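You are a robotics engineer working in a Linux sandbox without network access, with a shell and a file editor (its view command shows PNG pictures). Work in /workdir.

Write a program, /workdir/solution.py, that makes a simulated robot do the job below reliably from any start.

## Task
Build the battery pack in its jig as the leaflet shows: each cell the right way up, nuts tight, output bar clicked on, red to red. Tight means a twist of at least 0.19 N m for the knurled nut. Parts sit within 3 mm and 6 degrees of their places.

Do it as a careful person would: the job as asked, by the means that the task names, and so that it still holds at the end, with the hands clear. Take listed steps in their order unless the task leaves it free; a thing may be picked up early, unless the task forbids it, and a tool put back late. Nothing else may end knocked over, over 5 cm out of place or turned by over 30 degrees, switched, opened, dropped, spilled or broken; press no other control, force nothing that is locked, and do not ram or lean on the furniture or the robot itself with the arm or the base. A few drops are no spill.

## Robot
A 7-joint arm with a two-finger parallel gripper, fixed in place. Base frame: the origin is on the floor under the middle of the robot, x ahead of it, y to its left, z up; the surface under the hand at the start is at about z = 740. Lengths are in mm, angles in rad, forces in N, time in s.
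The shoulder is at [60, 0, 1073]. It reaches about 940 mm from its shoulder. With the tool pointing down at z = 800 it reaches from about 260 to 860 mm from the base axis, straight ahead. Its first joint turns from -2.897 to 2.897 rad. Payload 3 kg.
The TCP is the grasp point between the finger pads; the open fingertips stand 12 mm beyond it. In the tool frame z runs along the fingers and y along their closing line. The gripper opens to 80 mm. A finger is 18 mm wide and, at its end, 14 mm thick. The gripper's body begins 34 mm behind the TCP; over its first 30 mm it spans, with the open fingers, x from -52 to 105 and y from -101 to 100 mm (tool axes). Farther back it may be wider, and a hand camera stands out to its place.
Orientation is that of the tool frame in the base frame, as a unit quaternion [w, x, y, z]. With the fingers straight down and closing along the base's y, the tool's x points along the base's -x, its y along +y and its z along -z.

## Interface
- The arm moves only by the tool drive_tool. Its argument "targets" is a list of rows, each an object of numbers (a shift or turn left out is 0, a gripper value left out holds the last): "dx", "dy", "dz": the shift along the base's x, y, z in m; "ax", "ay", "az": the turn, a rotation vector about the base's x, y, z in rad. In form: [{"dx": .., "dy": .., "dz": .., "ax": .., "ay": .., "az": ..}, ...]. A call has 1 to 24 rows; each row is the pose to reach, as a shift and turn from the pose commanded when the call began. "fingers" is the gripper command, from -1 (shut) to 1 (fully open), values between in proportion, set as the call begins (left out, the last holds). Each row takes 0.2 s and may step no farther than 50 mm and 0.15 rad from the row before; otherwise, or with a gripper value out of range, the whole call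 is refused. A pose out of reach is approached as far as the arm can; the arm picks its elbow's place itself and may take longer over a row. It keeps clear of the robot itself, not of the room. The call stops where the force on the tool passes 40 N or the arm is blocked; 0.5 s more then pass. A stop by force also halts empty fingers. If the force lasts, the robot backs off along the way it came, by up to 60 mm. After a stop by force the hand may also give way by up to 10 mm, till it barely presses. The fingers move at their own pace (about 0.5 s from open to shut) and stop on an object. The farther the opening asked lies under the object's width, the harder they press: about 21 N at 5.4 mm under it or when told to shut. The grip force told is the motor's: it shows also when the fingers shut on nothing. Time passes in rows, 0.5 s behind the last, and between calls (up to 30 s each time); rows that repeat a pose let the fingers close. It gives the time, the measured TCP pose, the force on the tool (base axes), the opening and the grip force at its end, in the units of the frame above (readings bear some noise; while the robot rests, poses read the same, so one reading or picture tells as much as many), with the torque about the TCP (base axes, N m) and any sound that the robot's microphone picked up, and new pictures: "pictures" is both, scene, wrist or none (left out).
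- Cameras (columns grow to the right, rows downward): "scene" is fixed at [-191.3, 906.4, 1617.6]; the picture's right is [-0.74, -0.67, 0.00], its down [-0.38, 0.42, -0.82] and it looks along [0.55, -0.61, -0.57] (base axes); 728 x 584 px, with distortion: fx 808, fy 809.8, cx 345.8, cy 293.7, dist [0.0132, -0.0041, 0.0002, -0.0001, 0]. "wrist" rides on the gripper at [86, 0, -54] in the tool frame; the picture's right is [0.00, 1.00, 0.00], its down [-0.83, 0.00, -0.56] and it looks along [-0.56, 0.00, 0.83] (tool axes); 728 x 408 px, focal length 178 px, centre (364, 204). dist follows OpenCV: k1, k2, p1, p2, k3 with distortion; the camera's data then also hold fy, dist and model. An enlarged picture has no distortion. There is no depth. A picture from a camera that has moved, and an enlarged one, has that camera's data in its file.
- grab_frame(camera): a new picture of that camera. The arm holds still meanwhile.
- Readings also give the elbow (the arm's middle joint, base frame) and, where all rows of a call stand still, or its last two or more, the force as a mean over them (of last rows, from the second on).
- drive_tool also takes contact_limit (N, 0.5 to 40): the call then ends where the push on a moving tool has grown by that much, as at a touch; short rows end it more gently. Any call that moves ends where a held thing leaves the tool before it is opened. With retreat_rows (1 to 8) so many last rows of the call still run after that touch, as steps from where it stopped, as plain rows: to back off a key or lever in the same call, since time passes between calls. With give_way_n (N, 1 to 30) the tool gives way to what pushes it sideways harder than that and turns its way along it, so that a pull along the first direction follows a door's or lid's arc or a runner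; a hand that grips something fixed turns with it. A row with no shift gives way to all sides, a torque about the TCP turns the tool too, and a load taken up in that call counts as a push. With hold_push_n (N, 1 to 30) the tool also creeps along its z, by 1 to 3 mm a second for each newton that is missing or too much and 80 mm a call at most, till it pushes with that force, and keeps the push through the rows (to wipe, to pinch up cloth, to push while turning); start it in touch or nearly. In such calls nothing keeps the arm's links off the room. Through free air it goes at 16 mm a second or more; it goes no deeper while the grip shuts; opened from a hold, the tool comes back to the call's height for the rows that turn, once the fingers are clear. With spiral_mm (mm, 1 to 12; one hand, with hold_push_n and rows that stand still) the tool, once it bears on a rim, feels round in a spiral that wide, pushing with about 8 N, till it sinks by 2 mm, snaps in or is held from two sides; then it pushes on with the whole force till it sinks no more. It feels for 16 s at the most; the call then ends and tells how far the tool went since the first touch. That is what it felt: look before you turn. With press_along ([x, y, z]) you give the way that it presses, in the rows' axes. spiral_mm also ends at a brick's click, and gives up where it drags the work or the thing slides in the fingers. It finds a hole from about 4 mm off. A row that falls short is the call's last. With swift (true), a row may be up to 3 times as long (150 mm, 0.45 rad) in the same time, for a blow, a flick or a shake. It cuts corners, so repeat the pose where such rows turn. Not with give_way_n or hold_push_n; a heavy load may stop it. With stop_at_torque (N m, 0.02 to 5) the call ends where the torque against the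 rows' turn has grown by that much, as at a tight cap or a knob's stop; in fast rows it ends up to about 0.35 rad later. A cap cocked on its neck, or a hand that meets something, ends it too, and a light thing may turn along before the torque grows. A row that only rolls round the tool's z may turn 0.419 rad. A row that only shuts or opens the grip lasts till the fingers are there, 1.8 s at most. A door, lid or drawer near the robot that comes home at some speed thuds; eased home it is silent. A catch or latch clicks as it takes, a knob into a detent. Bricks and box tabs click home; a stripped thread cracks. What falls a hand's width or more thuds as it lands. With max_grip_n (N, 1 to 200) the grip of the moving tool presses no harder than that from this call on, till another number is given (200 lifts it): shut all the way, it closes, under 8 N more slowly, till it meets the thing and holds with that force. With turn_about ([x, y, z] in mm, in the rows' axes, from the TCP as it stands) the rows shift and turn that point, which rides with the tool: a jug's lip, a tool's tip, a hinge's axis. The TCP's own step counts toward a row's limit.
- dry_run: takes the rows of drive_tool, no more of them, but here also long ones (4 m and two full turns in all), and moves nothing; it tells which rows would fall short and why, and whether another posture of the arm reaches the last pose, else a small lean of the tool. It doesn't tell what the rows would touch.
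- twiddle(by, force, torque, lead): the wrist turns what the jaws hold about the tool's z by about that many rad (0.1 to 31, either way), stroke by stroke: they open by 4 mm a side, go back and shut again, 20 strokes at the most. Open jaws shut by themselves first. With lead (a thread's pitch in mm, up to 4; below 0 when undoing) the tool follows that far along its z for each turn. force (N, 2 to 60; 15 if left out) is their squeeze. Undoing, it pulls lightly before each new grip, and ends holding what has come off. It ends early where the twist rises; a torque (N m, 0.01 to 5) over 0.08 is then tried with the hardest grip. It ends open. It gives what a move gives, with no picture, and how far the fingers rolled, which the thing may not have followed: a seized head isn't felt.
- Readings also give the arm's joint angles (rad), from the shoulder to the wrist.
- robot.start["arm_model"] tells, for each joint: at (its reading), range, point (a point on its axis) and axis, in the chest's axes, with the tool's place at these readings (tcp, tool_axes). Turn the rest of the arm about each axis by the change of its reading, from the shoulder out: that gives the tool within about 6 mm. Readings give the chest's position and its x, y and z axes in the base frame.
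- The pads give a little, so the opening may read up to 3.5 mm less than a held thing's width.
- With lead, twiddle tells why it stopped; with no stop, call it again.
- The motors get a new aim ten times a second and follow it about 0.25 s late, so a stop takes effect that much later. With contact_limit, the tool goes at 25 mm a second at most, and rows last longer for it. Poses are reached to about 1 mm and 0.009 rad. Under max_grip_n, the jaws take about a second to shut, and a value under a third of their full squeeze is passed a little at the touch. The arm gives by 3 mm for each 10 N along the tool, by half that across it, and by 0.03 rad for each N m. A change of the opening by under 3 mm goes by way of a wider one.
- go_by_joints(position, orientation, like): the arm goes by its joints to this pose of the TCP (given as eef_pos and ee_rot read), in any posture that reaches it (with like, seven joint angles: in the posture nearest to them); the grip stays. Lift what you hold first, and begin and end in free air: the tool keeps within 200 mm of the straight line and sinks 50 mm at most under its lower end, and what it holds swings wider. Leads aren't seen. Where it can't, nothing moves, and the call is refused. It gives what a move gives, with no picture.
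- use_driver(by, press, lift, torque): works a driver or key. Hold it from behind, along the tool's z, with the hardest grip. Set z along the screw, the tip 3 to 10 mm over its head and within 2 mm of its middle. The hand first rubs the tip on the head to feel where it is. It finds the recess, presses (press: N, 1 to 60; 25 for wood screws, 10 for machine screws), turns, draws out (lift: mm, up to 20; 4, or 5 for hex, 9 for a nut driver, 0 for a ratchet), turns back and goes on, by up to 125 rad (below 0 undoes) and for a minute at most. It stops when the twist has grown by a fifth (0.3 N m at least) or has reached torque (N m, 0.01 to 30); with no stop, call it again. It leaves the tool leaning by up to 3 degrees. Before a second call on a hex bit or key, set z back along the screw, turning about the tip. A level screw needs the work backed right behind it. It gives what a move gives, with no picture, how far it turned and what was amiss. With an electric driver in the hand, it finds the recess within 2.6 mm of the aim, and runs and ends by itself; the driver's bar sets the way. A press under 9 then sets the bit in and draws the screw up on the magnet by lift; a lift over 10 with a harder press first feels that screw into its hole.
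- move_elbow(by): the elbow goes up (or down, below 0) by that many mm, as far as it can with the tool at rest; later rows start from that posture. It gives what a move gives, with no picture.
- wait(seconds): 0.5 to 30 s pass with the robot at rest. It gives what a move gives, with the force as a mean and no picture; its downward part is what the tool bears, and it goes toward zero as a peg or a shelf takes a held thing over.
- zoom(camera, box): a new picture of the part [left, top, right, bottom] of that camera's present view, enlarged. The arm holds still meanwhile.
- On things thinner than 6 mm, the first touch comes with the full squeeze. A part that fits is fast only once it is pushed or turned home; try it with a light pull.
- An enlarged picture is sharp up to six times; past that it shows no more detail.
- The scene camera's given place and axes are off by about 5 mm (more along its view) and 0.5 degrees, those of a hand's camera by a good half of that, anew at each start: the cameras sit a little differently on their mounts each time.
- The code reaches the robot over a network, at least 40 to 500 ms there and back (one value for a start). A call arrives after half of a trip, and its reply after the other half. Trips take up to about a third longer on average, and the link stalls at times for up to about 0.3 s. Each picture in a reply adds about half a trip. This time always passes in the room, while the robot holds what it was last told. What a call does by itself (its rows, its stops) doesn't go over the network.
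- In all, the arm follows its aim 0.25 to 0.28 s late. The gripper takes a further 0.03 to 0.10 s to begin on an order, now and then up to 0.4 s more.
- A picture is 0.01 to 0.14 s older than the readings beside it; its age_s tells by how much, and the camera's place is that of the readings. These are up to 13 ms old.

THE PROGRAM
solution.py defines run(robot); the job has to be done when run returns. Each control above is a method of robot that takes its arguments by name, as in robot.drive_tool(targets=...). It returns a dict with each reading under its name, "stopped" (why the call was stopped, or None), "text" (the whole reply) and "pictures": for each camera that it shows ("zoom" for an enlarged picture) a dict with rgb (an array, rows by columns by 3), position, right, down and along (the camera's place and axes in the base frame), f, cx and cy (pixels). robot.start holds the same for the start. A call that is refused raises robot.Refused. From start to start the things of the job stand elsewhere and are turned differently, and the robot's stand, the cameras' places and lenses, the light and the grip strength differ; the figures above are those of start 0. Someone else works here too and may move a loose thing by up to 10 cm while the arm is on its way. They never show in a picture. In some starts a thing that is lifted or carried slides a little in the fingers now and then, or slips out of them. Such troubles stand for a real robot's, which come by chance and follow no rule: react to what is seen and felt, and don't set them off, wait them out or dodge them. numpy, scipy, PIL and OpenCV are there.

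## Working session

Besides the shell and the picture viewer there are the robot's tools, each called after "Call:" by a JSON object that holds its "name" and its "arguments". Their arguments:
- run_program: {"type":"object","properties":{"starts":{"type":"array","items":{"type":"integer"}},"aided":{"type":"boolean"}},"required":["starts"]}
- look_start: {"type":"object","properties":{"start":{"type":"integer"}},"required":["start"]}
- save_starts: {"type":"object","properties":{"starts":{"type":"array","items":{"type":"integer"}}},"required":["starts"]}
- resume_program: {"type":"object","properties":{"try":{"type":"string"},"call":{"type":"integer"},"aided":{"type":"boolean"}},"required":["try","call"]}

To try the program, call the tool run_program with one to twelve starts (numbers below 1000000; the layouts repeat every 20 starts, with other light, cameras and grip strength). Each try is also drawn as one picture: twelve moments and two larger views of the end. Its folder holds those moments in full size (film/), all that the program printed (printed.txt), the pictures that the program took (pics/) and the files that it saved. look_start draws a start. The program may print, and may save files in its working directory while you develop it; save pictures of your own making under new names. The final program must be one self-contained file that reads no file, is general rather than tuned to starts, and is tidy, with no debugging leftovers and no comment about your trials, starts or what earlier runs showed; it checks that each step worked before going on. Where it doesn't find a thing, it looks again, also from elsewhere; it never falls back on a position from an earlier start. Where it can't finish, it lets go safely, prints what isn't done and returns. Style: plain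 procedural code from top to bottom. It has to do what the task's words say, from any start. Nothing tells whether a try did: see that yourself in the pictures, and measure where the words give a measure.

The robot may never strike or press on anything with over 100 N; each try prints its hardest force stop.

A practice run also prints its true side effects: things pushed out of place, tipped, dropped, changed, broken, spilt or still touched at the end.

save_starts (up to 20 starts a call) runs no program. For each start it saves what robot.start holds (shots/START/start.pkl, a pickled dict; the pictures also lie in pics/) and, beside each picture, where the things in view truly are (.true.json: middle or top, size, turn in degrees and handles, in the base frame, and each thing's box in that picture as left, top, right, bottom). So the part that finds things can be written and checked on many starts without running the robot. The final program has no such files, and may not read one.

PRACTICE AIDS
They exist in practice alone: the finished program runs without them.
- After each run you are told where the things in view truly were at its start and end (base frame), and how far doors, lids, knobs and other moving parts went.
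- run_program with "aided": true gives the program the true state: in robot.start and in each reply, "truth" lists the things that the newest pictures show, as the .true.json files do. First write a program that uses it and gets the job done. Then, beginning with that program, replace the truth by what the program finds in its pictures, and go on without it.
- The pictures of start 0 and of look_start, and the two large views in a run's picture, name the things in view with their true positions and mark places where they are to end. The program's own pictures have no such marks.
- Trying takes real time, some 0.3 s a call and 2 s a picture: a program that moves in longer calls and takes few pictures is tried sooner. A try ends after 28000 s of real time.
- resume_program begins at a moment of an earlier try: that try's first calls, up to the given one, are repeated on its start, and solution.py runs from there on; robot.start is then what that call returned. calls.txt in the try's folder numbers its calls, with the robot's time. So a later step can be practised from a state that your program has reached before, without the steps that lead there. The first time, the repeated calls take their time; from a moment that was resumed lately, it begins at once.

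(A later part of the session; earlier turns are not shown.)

```bash
cd /workdir; ls runs | tail -20; cmp solution.py dev/final_030.py && echo same; wc -l solution.py; ls runs/030_start102 runs/030_start102/film; cat runs/030_start102/printed.txt | tail -40
```

```text
029_start66
029_start67
029_start69
029_start70
029_start73
029_start74
029_start75
029_start77
030_start100
030_start101
030_start102
030_start104
030_start105
030_start108
030_start111
030_start112
030_start113
030_start116
030_start118
030_start119
same
1478 solution.py
runs/030_start102:
calls.txt
film
film.png
pics
printed.txt
solution.py

runs/030_start102/film:
00_0s.png
01_42s.png
02_104s.png
03_147s.png
04_211s.png
05_325s.png
06_457s.png
07_698s.png
08_818s.png
09_989s.png
10_1286s.png
11_1485s.png
Trying again: the minus cell is not in the fingers.
Trying again: the lid is not in the fingers.
Trying again: the lid is not in the fingers.
The battery pack is built.
```

View /workdir/runs/030_start102/film.png

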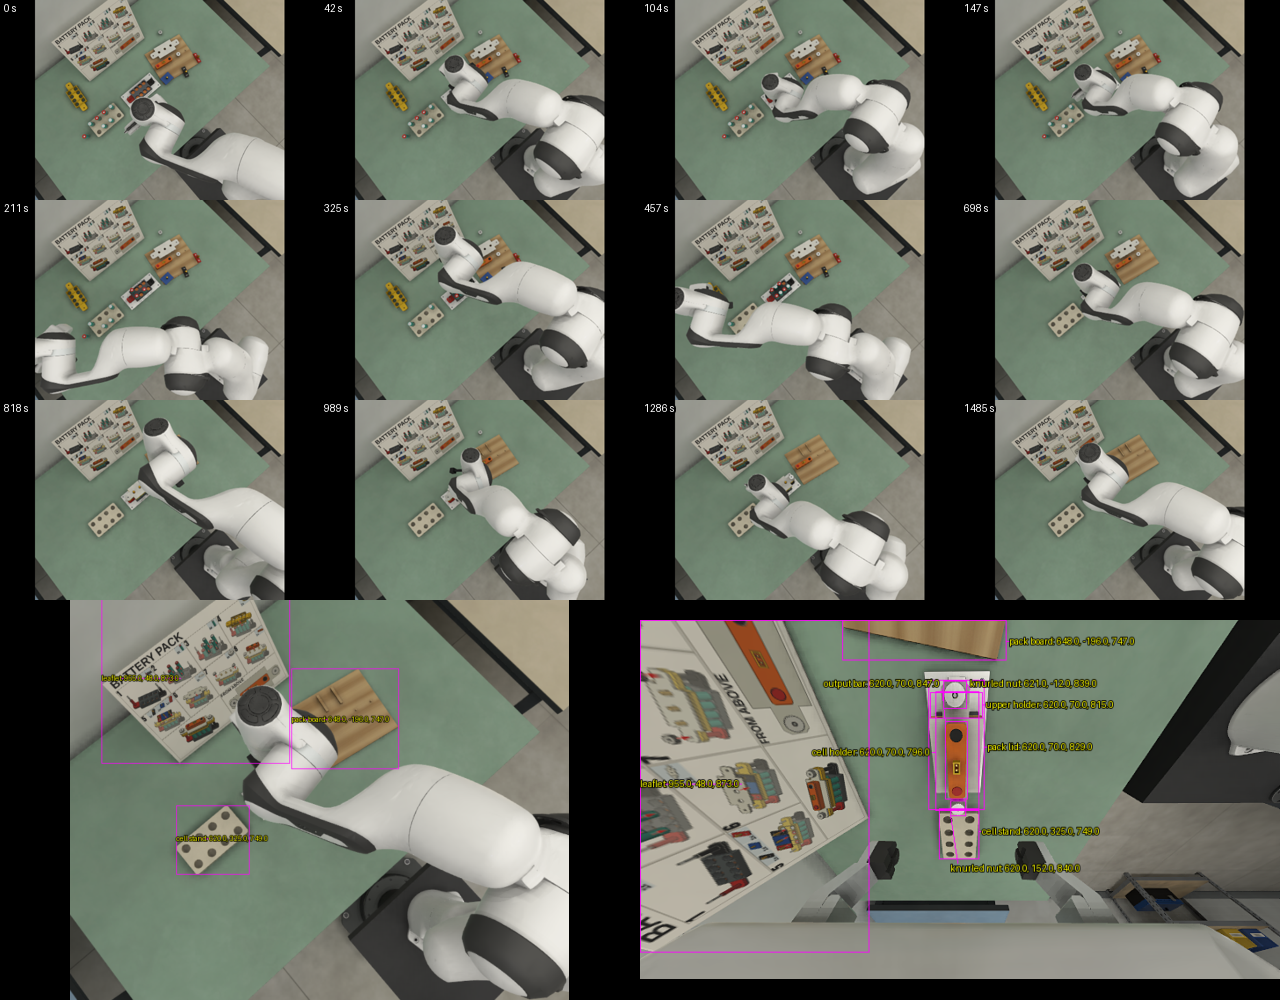

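```bash
cd /workdir; sed -n 1,500p solution.py
```

```text
"""Builds the battery pack in its jig: cells, upper holder, bus bars, lid, nuts, output bar.

Lengths are in mm. A pose is a 4 x 4 matrix in the base frame. Every part has its origin in the
middle of its foot, with z up; the jig has its x axis pointing to the red post.
"""
import re
from functools import cache
from itertools import product
from operator import itemgetter
from types import SimpleNamespace

import cv2
import numpy as np
from scipy.spatial import ConvexHull, cKDTree
from scipy.spatial.transform import Rotation

UP = np.array([0.0, 0.0, 1.0])
SHOULDER = np.array([60.0, 0.0, 1073.0])
first = itemgetter(0)


# ---------------------------------------------------------------- geometry

def frame(at=(0, 0, 0), turn=(0, 0, 0)):
    pose = np.eye(4)
    pose[:3, :3] = Rotation.from_rotvec(turn).as_matrix()
    pose[:3, 3] = at
    return pose


def spin(degrees, axis=UP):
    return frame(turn=np.radians(degrees) * np.asarray(axis, float))


def inverse(pose):
    return np.linalg.inv(pose)


def mapped(pose, points):
    return np.asarray(points, float) @ pose[:3, :3].T + pose[:3, 3]


def placed(poses, points):
    """The points under each of many poses."""
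    return points @ poses[:, :3, :3].transpose(0, 2, 1) + poses[:, None, :3, 3]


def within(area, points):
    """Which points lie over a convex area, given by the equations of its sides."""
    return (points[:, :2] @ area[:, :2].T + area[:, 2]).max(1) < 0


def raised(pose, by):
    return frame((0, 0, by)) @ pose


def unit(vector):
    return vector / np.maximum(np.linalg.norm(vector, axis=-1, keepdims=True), 1e-9)


def turn_between(start, end):
    return Rotation.from_matrix(end[:3, :3] @ start[:3, :3].T).as_rotvec()


def swing(start, end):
    """The smallest turn that takes one unit vector to another."""
    axis = np.cross(start, end)
    return frame(turn=unit(axis) * np.arctan2(np.linalg.norm(axis), np.dot(start, end)))


def angle(one, other):
    return np.degrees(np.arccos(np.clip(np.dot(one, other), -1, 1)))


def apart(one, other):
    """The distance of two poses seen from above."""
    return np.linalg.norm(one[:2, 3] - other[:2, 3])


def bearing(point):
    return np.degrees(np.arctan2(point[1] - SHOULDER[1], point[0] - SHOULDER[0]))


def radius(point):
    return np.linalg.norm(point[:2] - SHOULDER[:2])


def polar(distance, degrees, z):
    return mapped(spin(degrees), [distance, 0, z]) + [*SHOULDER[:2], 0]


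def hand_pose(at, yaw, lean=0.0):
    """Fingers down, the camera trailing the heading yaw; lean points the fingers along it."""
    return frame(at) @ spin(yaw) @ spin(180 - lean, (0, 1, 0))


# ---------------------------------------------------------------- shapes of the things

def rectangle(half_x, half_y, x=0.0, y=0.0):
    return [(x - half_x, y - half_y), (x + half_x, y - half_y),
            (x + half_x, y + half_y), (x - half_x, y + half_y)]


def circle(r, x=0.0, y=0.0):
    around = np.radians(np.arange(0, 360, 22.5))
    return np.c_[x + r * np.cos(around), y + r * np.sin(around)]


def hull(corners, colour=None):
    corners = np.asarray(corners, float)
    planes = np.unique(ConvexHull(corners).equations.round(6), axis=0)
    return {"planes": planes, "corners": corners, "colour": colour, "opaque": np.ptp(corners[:, 2]) > 1}


def block(outline, bottom, top, colour=None):
    return hull([(*corner, z) for corner in outline for z in (bottom, top)], colour)


def mark(outline, z, colour=None):
    return block(outline, z - 0.1, z + 0.1, colour)


def line(start, end, count, rounding=0.0):
    """Edge samples: rows of a point, the edge's direction and the radius it is rounded with."""
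    start, end = np.array(start, float), np.array(end, float)
    shares = np.linspace(0, 1, count + 2)[1:-1, None]
    return np.c_[start + (end - start) * shares, np.tile([*unit(end - start), rounding], (count, 1))]


def rod(r, bottom, top, x=0.0, count=8):
    return line((x, 0, bottom), (x, 0, top), count, r)


def loop(outline, z, pitch, rounding=0.0):
    sides = zip(outline, [*outline[1:], outline[0]])
    return np.vstack([line((*a, z), (*b, z), max(2, int(np.hypot(*np.subtract(b, a)) / pitch)), rounding)
                      for a, b in sides])


def ring(r, z, x=0.0, y=0.0, count=24, rounding=0.0):
    around = (np.arange(count) + 0.5) * 2 * np.pi / count
    cos, sin = np.cos(around), np.sin(around)
    return np.c_[x + r * cos, y + r * sin, np.full(count, z), -sin, cos, 0 * sin, np.full(count, rounding)]


def crossing(solid, origins, directions, shrink=0.0):
    """Where each ray enters and leaves a convex solid; it misses if it leaves first."""
    normals, offsets = solid["planes"][:, :3], solid["planes"][:, 3]
    rate = np.broadcast_to(directions @ normals.T, (len(origins), len(normals)))
    reach = -(origins @ normals.T + offsets + shrink) / np.where(abs(rate) < 1e-9, 1e-9, rate)
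    entering = rate <= -1e-9
    return np.where(entering, reach, -np.inf).max(1), np.where(entering, np.inf, reach).min(1)


def hidden(points, eye, solids, shrink=0.5):
    covered = np.zeros(len(points), bool)
    for solid in solids:
        enter, leave = crossing(solid, points, eye - points, shrink)
        covered |= np.maximum(enter, 0) < np.minimum(leave, 1)
    return covered


def surface(solids, pitch):
    """Points spread over the solids' faces, for judging clearances."""
    clouds = []
    for solid in solids:
        corners = solid["corners"]
        for a, b, c in corners[ConvexHull(corners).simplices]:
            steps = int(max(np.linalg.norm([b - a, c - a, c - b], axis=1)) / pitch * 1.5) + 1
            u, v = np.mgrid[:steps + 1, :steps + 1].reshape(2, -1, 1) / steps
            clouds.append((a + u * (b - a) + v * (c - a))[(u + v)[:, 0] < 1.001])
    cloud = np.vstack([solid["corners"] for solid in solids] + clouds)
    return cloud[np.unique(np.round(cloud / pitch * 1.5), axis=0, return_index=True)[1]]


def shape(solids, edges, underside=None, repeat=180, pitch=4):
    """The model of a thing that looks the same every `repeat` degrees, or all round for 0.

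    If other edges show from below than from above, `underside` lists them.
    """
    corners = np.vstack([solid["corners"] for solid in solids])
    middle = (corners.min(0) + corners.max(0)) / 2
    return {"solids": solids, "edges": np.vstack(edges), "underside": np.vstack(underside or edges),
            "corners": corners, "middle": middle, "cloud": surface(solids, pitch),
            "anchor": np.vstack(edges)[:, :3].mean(0), "repeat": repeat,
            "span": np.linalg.norm(corners - middle, axis=1).max(), "height": corners[:, 2].max()}


HOLES = [(x, y) for x in (40.5, 13.5, -13.5, -40.5) for y in (21, -21)]
STUDS = (-82, 82)
PINS = (-40.5, 0, 40.5)
LID_TOP = 91.7
TIGHT = 0.19
EARS = [(96, -11), (96, 11), (90, 17), (-90, 17), (-96, 11), (-96, -11), (-90, -17), (90, -17)]
HALF_PLATE = [(57, -36), (57, -17), (90, -17), (96, -11), (96, 11), (90, 17), (57, 17), (57, 36)]
PLATE = HALF_PLATE + [(-x, -y) for x, y in HALF_PLATE]


def jig_shape():
    solids = [block(rectangle(111, 51), 0, 5, "white"), block(rectangle(57, 36), 5, 27, "slate")]
    solids += [mark(circle(12, x, y), 27) for x, y in HOLES]
    for x, colour in zip(STUDS, ("black", "red")):
        solids += [block(rectangle(19.5, 17, np.sign(x) * 76.5), 5, 15, colour),
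                   block(circle(7, x), 15, 66, colour), block(circle(3, x), 66, 105.4)]
    edges = [loop(rectangle(57, 36), 27, 6)] + [ring(12, 27, x, y) for x, y in HOLES]
    edges += [rod(3, 72, 100, x) for x in STUDS] + [rod(6.9, 30, 62, x) for x in STUDS]
    return shape(solids, edges, repeat=360)


def cell_shape(plus_up):
    if plus_up:
        solids = [block(circle(10.5), 0, 66, "teal"), block(circle(10.5), 66, 69.5, "red"),
                  block(circle(4.8), 69.5, 70, "metal"), mark(circle(8.8), 0, "metal")]
        edges = [ring(10, 69.5, count=36), ring(4.8, 69.4), ring(10.4, 65.5, count=16),
                 ring(10.25, 0.3, count=16), ring(8.8, 0)]
    else:
        solids = [block(circle(10.5), 4, 70, "teal"), block(circle(10.5), 0.5, 4), mark(circle(8.8), 70, "metal")]
        edges = [ring(10, 70), ring(8.8, 70, count=36), ring(10.4, 4, count=16),
                 ring(10, 0.4, count=16), ring(4.8, 0.6)]
    return shape(solids, edges + [rod(10.5, 16, 65, count=16)], repeat=0, pitch=3)


def holder_shape():
    solids = [block(rectangle(57, 36), 0, 13, "yellow"), block(EARS, 0, 13, "yellow")]
    solids += [block(rectangle(55, 1.25, 0, y), 13, 18, "yellow") for y in (-34.15, 34.15)]
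    solids += [block(rectangle(1, 34, x), 13, 18, "yellow") for x in (-54, -27, 27, 54)]
    solids += [mark(circle(11, x, y), 13, "not yellow") for x, y in HOLES]
    edges = [loop(PLATE, 0, 7), loop(PLATE, 13, 7), loop(rectangle(53.1, 32.9), 18, 7)]
    edges += [line((x, -32, 18), (x, 32, 18), 9) for x in (-28, -26, 26, 28)]
    edges += [ring(11, 13, x, y, 14) for x, y in HOLES] + [ring(3.3, 13, x, 0, 12) for x in STUDS]
    return shape(solids, edges, pitch=3)


def bar_shape(colour):
    half = 25 if colour == "blue" else 11.85
    solids = [block(rectangle(half, 32), 0, 6, colour), block(circle(5.9), 6, 27, "brass"),
              mark(rectangle(half - 1.8, 30), 0, "not table")]
    edges = [loop(rectangle(half - 1.2, 30.7), 5, 3, 1.2), loop(rectangle(half - 0.9, 31), 0.6, 3, 0.7),
             ring(4.5, 26.85, count=32), rod(5.9, 9, 23)]
    for y in (-20, 20) * (colour != "blue"):
        strokes = [rectangle(5.6, 1.35, 0, y)] + [rectangle(1.35, 5.6, 0, y)] * (colour == "red")
        solids += [mark(stroke, 6.6) for stroke in strokes]
        signs = np.vstack([loop(stroke, 6.7, 1.5) for stroke in strokes])
        edges += [signs[np.abs(signs[:, :2] - (0, y)).max(1) > 2]]
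    return shape(solids, edges, pitch=3)


def lid_shape():
    solids = [block(rectangle(57, 36), 0, 5, "white"), block(EARS, 0, 5, "white")]
    solids += [mark(circle(7, x), 5, "not white") for x in PINS]
    edges = [loop(PLATE, z, 5) for z in (0, 5)]
    edges += [ring(7, 5, x) for x in PINS] + [ring(3.3, 5, x, 0, 12) for x in STUDS]
    return shape(solids, edges, pitch=3)


def nut_shape():
    solids = [mark(circle(3.35), 15), mark(circle(3.9), 0), block(circle(12.4), 3, 15), block(circle(7.8), 0, 3)]
    solids += [mark(circle(r), z, "metal") for r, z in ((11.8, 14.95), (11.8, 3), (7.8, 0.05))]
    both = [rod(12.8, 5, 14, count=3), ring(7.8, 0, count=16)]
    edges = [ring(11.75, 15, count=40), ring(3.35, 15), ring(12.6, 3.3, count=12), *both]
    underside = [ring(11.8, 3, count=40), ring(3.9, 0, count=32), ring(12.6, 14.7, count=12), *both]
    return shape(solids, edges, underside, repeat=0, pitch=3)


def output_shape():
    solids = [block(rectangle(54, 13), 0, 21, "orange"), block(rectangle(8.5, 4.75), 21, 29, "yellow"),
              block(circle(8, 40.5), 21, 22.3, "red"), block(circle(8, -40.5), 21, 22.3, "black")]
    solids += [mark(circle(6.5, x), 0) for x in PINS]
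    edges = [line((-48, y, z), (48, y, z), 20) for y in (-13, 13) for z in (0, 21)]
    edges += [line((x, -7, z), (x, 7, z), 6) for x in (-54, 54) for z in (0, 21)]
    edges += [ring(8, 22.3, x) for x in (-40.5, 40.5)] + [loop(rectangle(8.5, 4.75), 29, 2)]
    return shape(solids, edges, edges + [ring(6.3, 0, x) for x in PINS], repeat=360, pitch=3)


def rack_shape():
    holes = [(x, y) for x in (-70.5, -23.5, 23.5, 70.5) for y in (-28, 28)]
    solids = [block(rectangle(92.5, 50), 0, 19, "beige")] + [mark(circle(13, x, y), 19) for x, y in holes]
    edges = [line((-82, y, 19), (82, y, 19), 24) for y in (-50, 50)]
    edges += [line((x, -40, 19), (x, 40, 19), 12) for x in (-92.5, 92.5)]
    return shape(solids, edges, pitch=5)


def leaflet_shape():
    sheet = hull([(x, y, z) for x, z in ((0, 0), (150, 265), (193, 0)) for y in (-210, 210)], "white")
    edges = [line((0, -210, 1), (0, 210, 1), 40)] + [line((0, y, 1), (100, y, 177), 20) for y in (-210, 210)]
    return shape([sheet], edges, repeat=360, pitch=12)


SHAPES = {"leaflet": leaflet_shape(), "jig": jig_shape(), "rack": rack_shape(),
          "lid": lid_shape(), "upper holder": holder_shape(), "output bar": output_shape(),
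          "blue bus bar": bar_shape("blue"), "red bus bar": bar_shape("red"),
          "black bus bar": bar_shape("black"), "plus cell": cell_shape(True),
          "minus cell": cell_shape(False), "nut": nut_shape()}


# Spots at the red end of the things that have one.
RED_ENDS = {"output bar": ring(4, 22.3, 40.5), "plus cell": np.vstack([ring(8, z) for z in (65, 68, 71)]),
            "minus cell": np.vstack([ring(8, z) for z in (5, 2, -1)])}


# What lies on the table: kind, count, usual height over the table, and by how many degrees it may be tipped.
INVENTORY = [("rack", 1, 0, []), ("lid", 1, 11, [0]), ("upper holder", 1, 2, [0]), ("output bar", 1, 4, [0, 90, 136]),
             ("blue bus bar", 1, 3, [0, 25, 132]), ("red bus bar", 1, 3, [0, 25, 106]),
             ("black bus bar", 1, 3, [0, 25, 106]), ("plus cell", 4, 3, [0, 30, 60, 90]),
             ("minus cell", 4, 4, [0, 30, 60, 90]), ("nut", 2, 4, [0, 40, 90, 180])]


def hand_boxes(opening):
    """The hand as boxes in its own frame, each a middle and half sizes; the fingers come first."""
    fingers = [((0, side * (opening + thick) / 2, z), (9, thick / 2, half))
               for thick, z, half in ((14, 3, 9), (20, -10, 4), (26, -24, 10)) for side in (1, -1)]
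    body = [((0, 0, -72), (32, 101, 38)), ((-42, 0, -67), (10, 45, 33)),
            ((68, 0, -62), (37, 25, 28)), ((0, 0, -185), (55, 55, 75))]
    return np.array(fingers + body, float)


def hand_corners(opening):
    signs = np.mgrid[-1:2:2, -1:2:2, -1:2:2].reshape(3, -1).T
    return np.vstack([middle + signs * half for middle, half in hand_boxes(opening)])


# ---------------------------------------------------------------- finding things in pictures

# Colour once the picture is balanced on the table, tolerance in tint, tolerance in brightness.
PALETTE = {"table": ((110, 128, 118), 0.06, 0.7), "white": ((175, 175, 177), 0.08, 0.45),
           "metal": ((150, 151, 155), 0.075, 0.6), "beige": ((128, 125, 115), 0.055, 0.45),
           "wood": ((136, 115, 89), 0.12, 0.5), "slate": ((72, 74, 82), 0.13, 0.45),
           "black": ((32, 32, 33), 0.2, 0.6), "red": ((146, 44, 42), 0.35, 0.7),
           "orange": ((163, 84, 32), 0.25, 0.7), "yellow": ((150, 122, 33), 0.28, 0.9),
           "brass": ((130, 100, 32), 0.35, 1.0), "blue": ((41, 68, 129), 0.3, 0.8),
           "teal": ((32, 90, 82), 0.4, 0.9)}


def tint(rgb):
    logs = np.log(np.asarray(rgb, np.float32) + 8)
    return np.stack([logs[..., 0] - logs[..., 1], logs[..., 2] - logs[..., 1], logs.max(-1)], -1)


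def camera_pose(picture):
    pose = frame(picture["position"])
    axes = np.c_[picture["right"], picture["down"], picture["along"]]
    pose[:3, :3] = Rotation.from_matrix(axes).as_matrix()
    return pose


def make_view(picture, pose, gain):
    rgb = picture["rgb"] * gain
    glare = np.clip((picture["rgb"].min(2, keepdims=True) - np.float32(225)) / 20, 0, 1)
    rgb += glare * (rgb.max(2, keepdims=True) - rgb)
    return {"pose": pose, "f": picture["f"], "centre": np.array([picture["cx"], picture["cy"]]) - 0.5,
            "size": np.array(rgb.shape[1::-1]), "maps": {},
            "tint": tint(cv2.GaussianBlur(rgb, (0, 0), 0.6)),
            "smooth": cv2.GaussianBlur(np.sqrt(rgb * 255), (0, 0), 0.9)}


def pixels(view, points):
    local = mapped(inverse(view["pose"]), points)
    return local[..., :2] / np.maximum(local[..., 2:], 1) * view["f"] + view["centre"]


def framed(view, spots, border=0):
    return ((spots >= border) & (spots <= view["size"] - 1 - border)).all(-1)


def colour_at(view, colour, points):
    """How much each point looks like the colour (0 to 1), and whether it is in the picture."""
    name = colour.split()[-1]
    if name not in view["maps"]:
        rgb, tint_room, light_room = PALETTE[name]
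        off = (((view["tint"] - tint(rgb)) / np.float32([tint_room, tint_room, light_room])) ** 2).sum(-1)
        view["maps"][name] = 1 / (1 + off ** 3)
    spots = pixels(view, points)
    inside = framed(view, spots)
    column, row = np.moveaxis((spots * inside[..., None] + 0.5).astype(int), -1, 0)
    value = view["maps"][name][row, column]
    return (value if colour == name else 1 - value) * inside, inside


def share_of(views, colour, points):
    """For each set of points, how much of what the views show of it has the colour."""
    value, inside = np.sum([colour_at(view, colour, points) for view in views], axis=(0, -1))
    return value / (inside + points.shape[-2] / 4)

@cache
def looks(kind, facing):
    """Sample points by colour for the thing seen from a direction, with a halo of other colour."""
    model = SHAPES[kind]
    span, axes = model["span"], swing(UP, unit(np.array(facing) + 1e-6))
    pitch = min(span, 14 + span / 3) / 12
    grid = np.mgrid[-span - 9:span + 9:pitch, -span - 9:span + 9:pitch].reshape(2, -1).T
    origins = mapped(axes, np.c_[grid, np.full(len(grid), span)]) + model["middle"]
    spans = np.array([crossing(solid, origins, -axes[:3, 2]) for solid in model["solids"]])
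    depths = np.where(spans[:, 0] < spans[:, 1], spans[:, 0], np.inf)
    depth, hit = depths.min(0), np.isfinite(depths.min(0))
    colours = np.array([solid["colour"] or "" for solid in model["solids"]], object)[depths.argmin(0)]
    main = next(solid["colour"] for solid in model["solids"] if solid["colour"])
    if (colours[hit] != "").mean() < 0.3:
        colours[colours == ""] = main
    gap, nearest = cKDTree(grid[hit]).query(grid)
    halo = (gap > 2.5) & (gap < 3.5 + 1.5 * pitch)
    colours[halo] = "not " + main
    depth[halo] = depth[hit][nearest[halo]] + 2
    groups = []
    for name in sorted(set(colours[hit | halo]) - {""}):
        chosen = np.flatnonzero((hit | halo) & (colours == name))
        weight = np.sqrt(len(chosen))
        chosen = np.random.default_rng(0).permutation(chosen)[:int(3 * weight)]
        groups.append((name, origins[chosen] - depth[chosen, None] * axes[:3, 2], weight))
    return groups


def colour_match(view, groups, poses):
    total, seen, weights = 0, 0, sum(weight for _, _, weight in groups)
    for colour, points, weight in groups:
        value, inside = colour_at(view, colour, placed(poses, points))
        total += weight * np.log(0.03 + value.sum(1) / np.maximum(inside.sum(1), 1))
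        seen += weight * inside.mean(1)
    return np.exp(total / weights) * np.minimum(1, seen / weights / 0.8) ** 2


def likeness(views, kind, poses):
    """How well the colours agree with each pose (0 to 1): the mean of the two best views."""
    middles, scores = poses[:, :3] @ [*SHAPES[kind]["middle"], 1], np.zeros((len(views), len(poses)))
    for view, row in zip(views, scores):
        facings = np.round(3 * np.einsum("nij,ni->nj", poses[:, :3, :3], unit(view["pose"][:3, 3] - middles)))
        codes = np.where(framed(view, pixels(view, middles)), facings @ (1, 7, 49), 0)
        for code in set(codes) - {0}:
            chosen = codes == code
            row[chosen] = colour_match(view, looks(kind, tuple(facings[chosen][0])), poses[chosen])
    return np.sort(scores, axis=0)[-2:].mean(0)


def nudged(pose, pivot, steps):
    """The pose after each row of steps: a shift and a turn about the pivot."""
    moves = np.tile(np.eye(4), (len(steps), 1, 1))
    moves[:, :3, :3] = Rotation.from_rotvec(steps[:, 3:]).as_matrix()
    moves[:, :3, 3] = pivot + steps[:, :3] - moves[:, :3, :3] @ pivot
    return moves @ pose


def climb(views, kind, pose, spread, axes=np.eye(3)):
    """Improves a pose by colour; spread tells how far to search along and about the axes."""
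    pivot, both = mapped(pose, SHAPES[kind]["anchor"]), np.kron(np.eye(2), axes.T)
    random, mean, spread = np.random.default_rng(0), np.zeros(6), np.array(spread, float)
    for _ in range(5):
        steps = mean + random.normal(size=(120, 6)) * spread
        best = steps[np.argsort(likeness(views, kind, nudged(pose, pivot, steps @ both)))[-10:]]
        mean, spread = best.mean(0), 0.65 * best.std(0) + 0.3 * spread
    pose = nudged(pose, pivot, mean[None] @ both)
    return likeness(views, kind, pose)[0], pose[0]


def hunt(views, kind, rest, area, most):
    """Searches an area for the thing resting as `rest` at any heading; gives (score, pose) pairs."""
    groups = [group for group in looks(kind, tuple(np.round(3 * rest[2, :3]))) if "not" not in group[0]]
    colour, points, _ = max(groups, key=itemgetter(2))
    points = mapped(rest, points)
    middle = points.mean(0)
    size = np.linalg.norm(points - middle, axis=1).max()
    pitch = np.clip(size / 9, 4, 22)
    grid = np.mgrid[150:1050:pitch, -700:800:pitch, 0:1].reshape(3, -1).T
    grid = grid[within(area, grid)]
    inner = min(size / 2, 1.6 * points[:, :2].std(0).min(), 11 if size < 100 else 45)
    core, halo = (ring(r, middle[2], count=8)[:, :3] for r in (inner, size + 8))
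    hints = np.array([colour_at(view, colour, grid[:, None] + core)[0].mean(1) for view in views])
    keep = hints.max(0) > 0.3
    grid, hints = grid[keep], hints[:, keep]
    hints *= [1 - 0.8 * colour_at(view, colour, grid[:, None] + halo)[0].mean(1) for view in views]
    grid = grid[np.argsort(-np.sort(hints, axis=0)[-2:].sum(0))[:700]]
    headings = np.arange(0, (SHAPES[kind]["repeat"] if rest[2, 2] > 0.99 else 360) or 1, 15)
    turned = np.array([spin(heading) @ frame(-middle * (1, 1, 0)) @ rest for heading in headings])
    spots, poses = np.repeat(grid, len(headings), axis=0), np.tile(turned, (len(grid), 1, 1))
    poses[:, :3, 3] += spots
    scores, found = likeness(views, kind, poses), []
    while len(found) < most and scores.max(initial=0) > 0.3:
        best = scores.argmax()
        found.append((scores[best], poses[best]))
        scores[np.linalg.norm(spots - spots[best], axis=1) < max(15, 0.6 * size)] = 0
    return found


def edges_seen(kind, eye):
    """The edge samples that show from a place in the thing's frame; rounded ones only as outlines."""
    model = SHAPES[kind]
    edges = model["edges" if eye[2] > 0 else "underside"]
    samples = np.vstack([edges, edges[edges[:, 6] > 0] * (1, 1, 1, -1, -1, -1, 1)])
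    rays, rounding = unit(samples[:, :3] - eye), samples[:, 6:]
    samples[:, :3] += rounding * unit(np.cross(rays, samples[:, 3:6]))
    return samples[~hidden(samples[:, :3] + 2.5 * rays * (rounding > 0), eye, model["solids"])]


def unblocked(points, eye, blockers):
    clear = np.ones(len(points), bool)
    for place, solids in blockers:
        back = inverse(place)
        clear &= ~hidden(mapped(back, points), mapped(back, eye), solids, -0.7)
    return clear


def edge_equations(view, kind, pose, reach, pivot):
```

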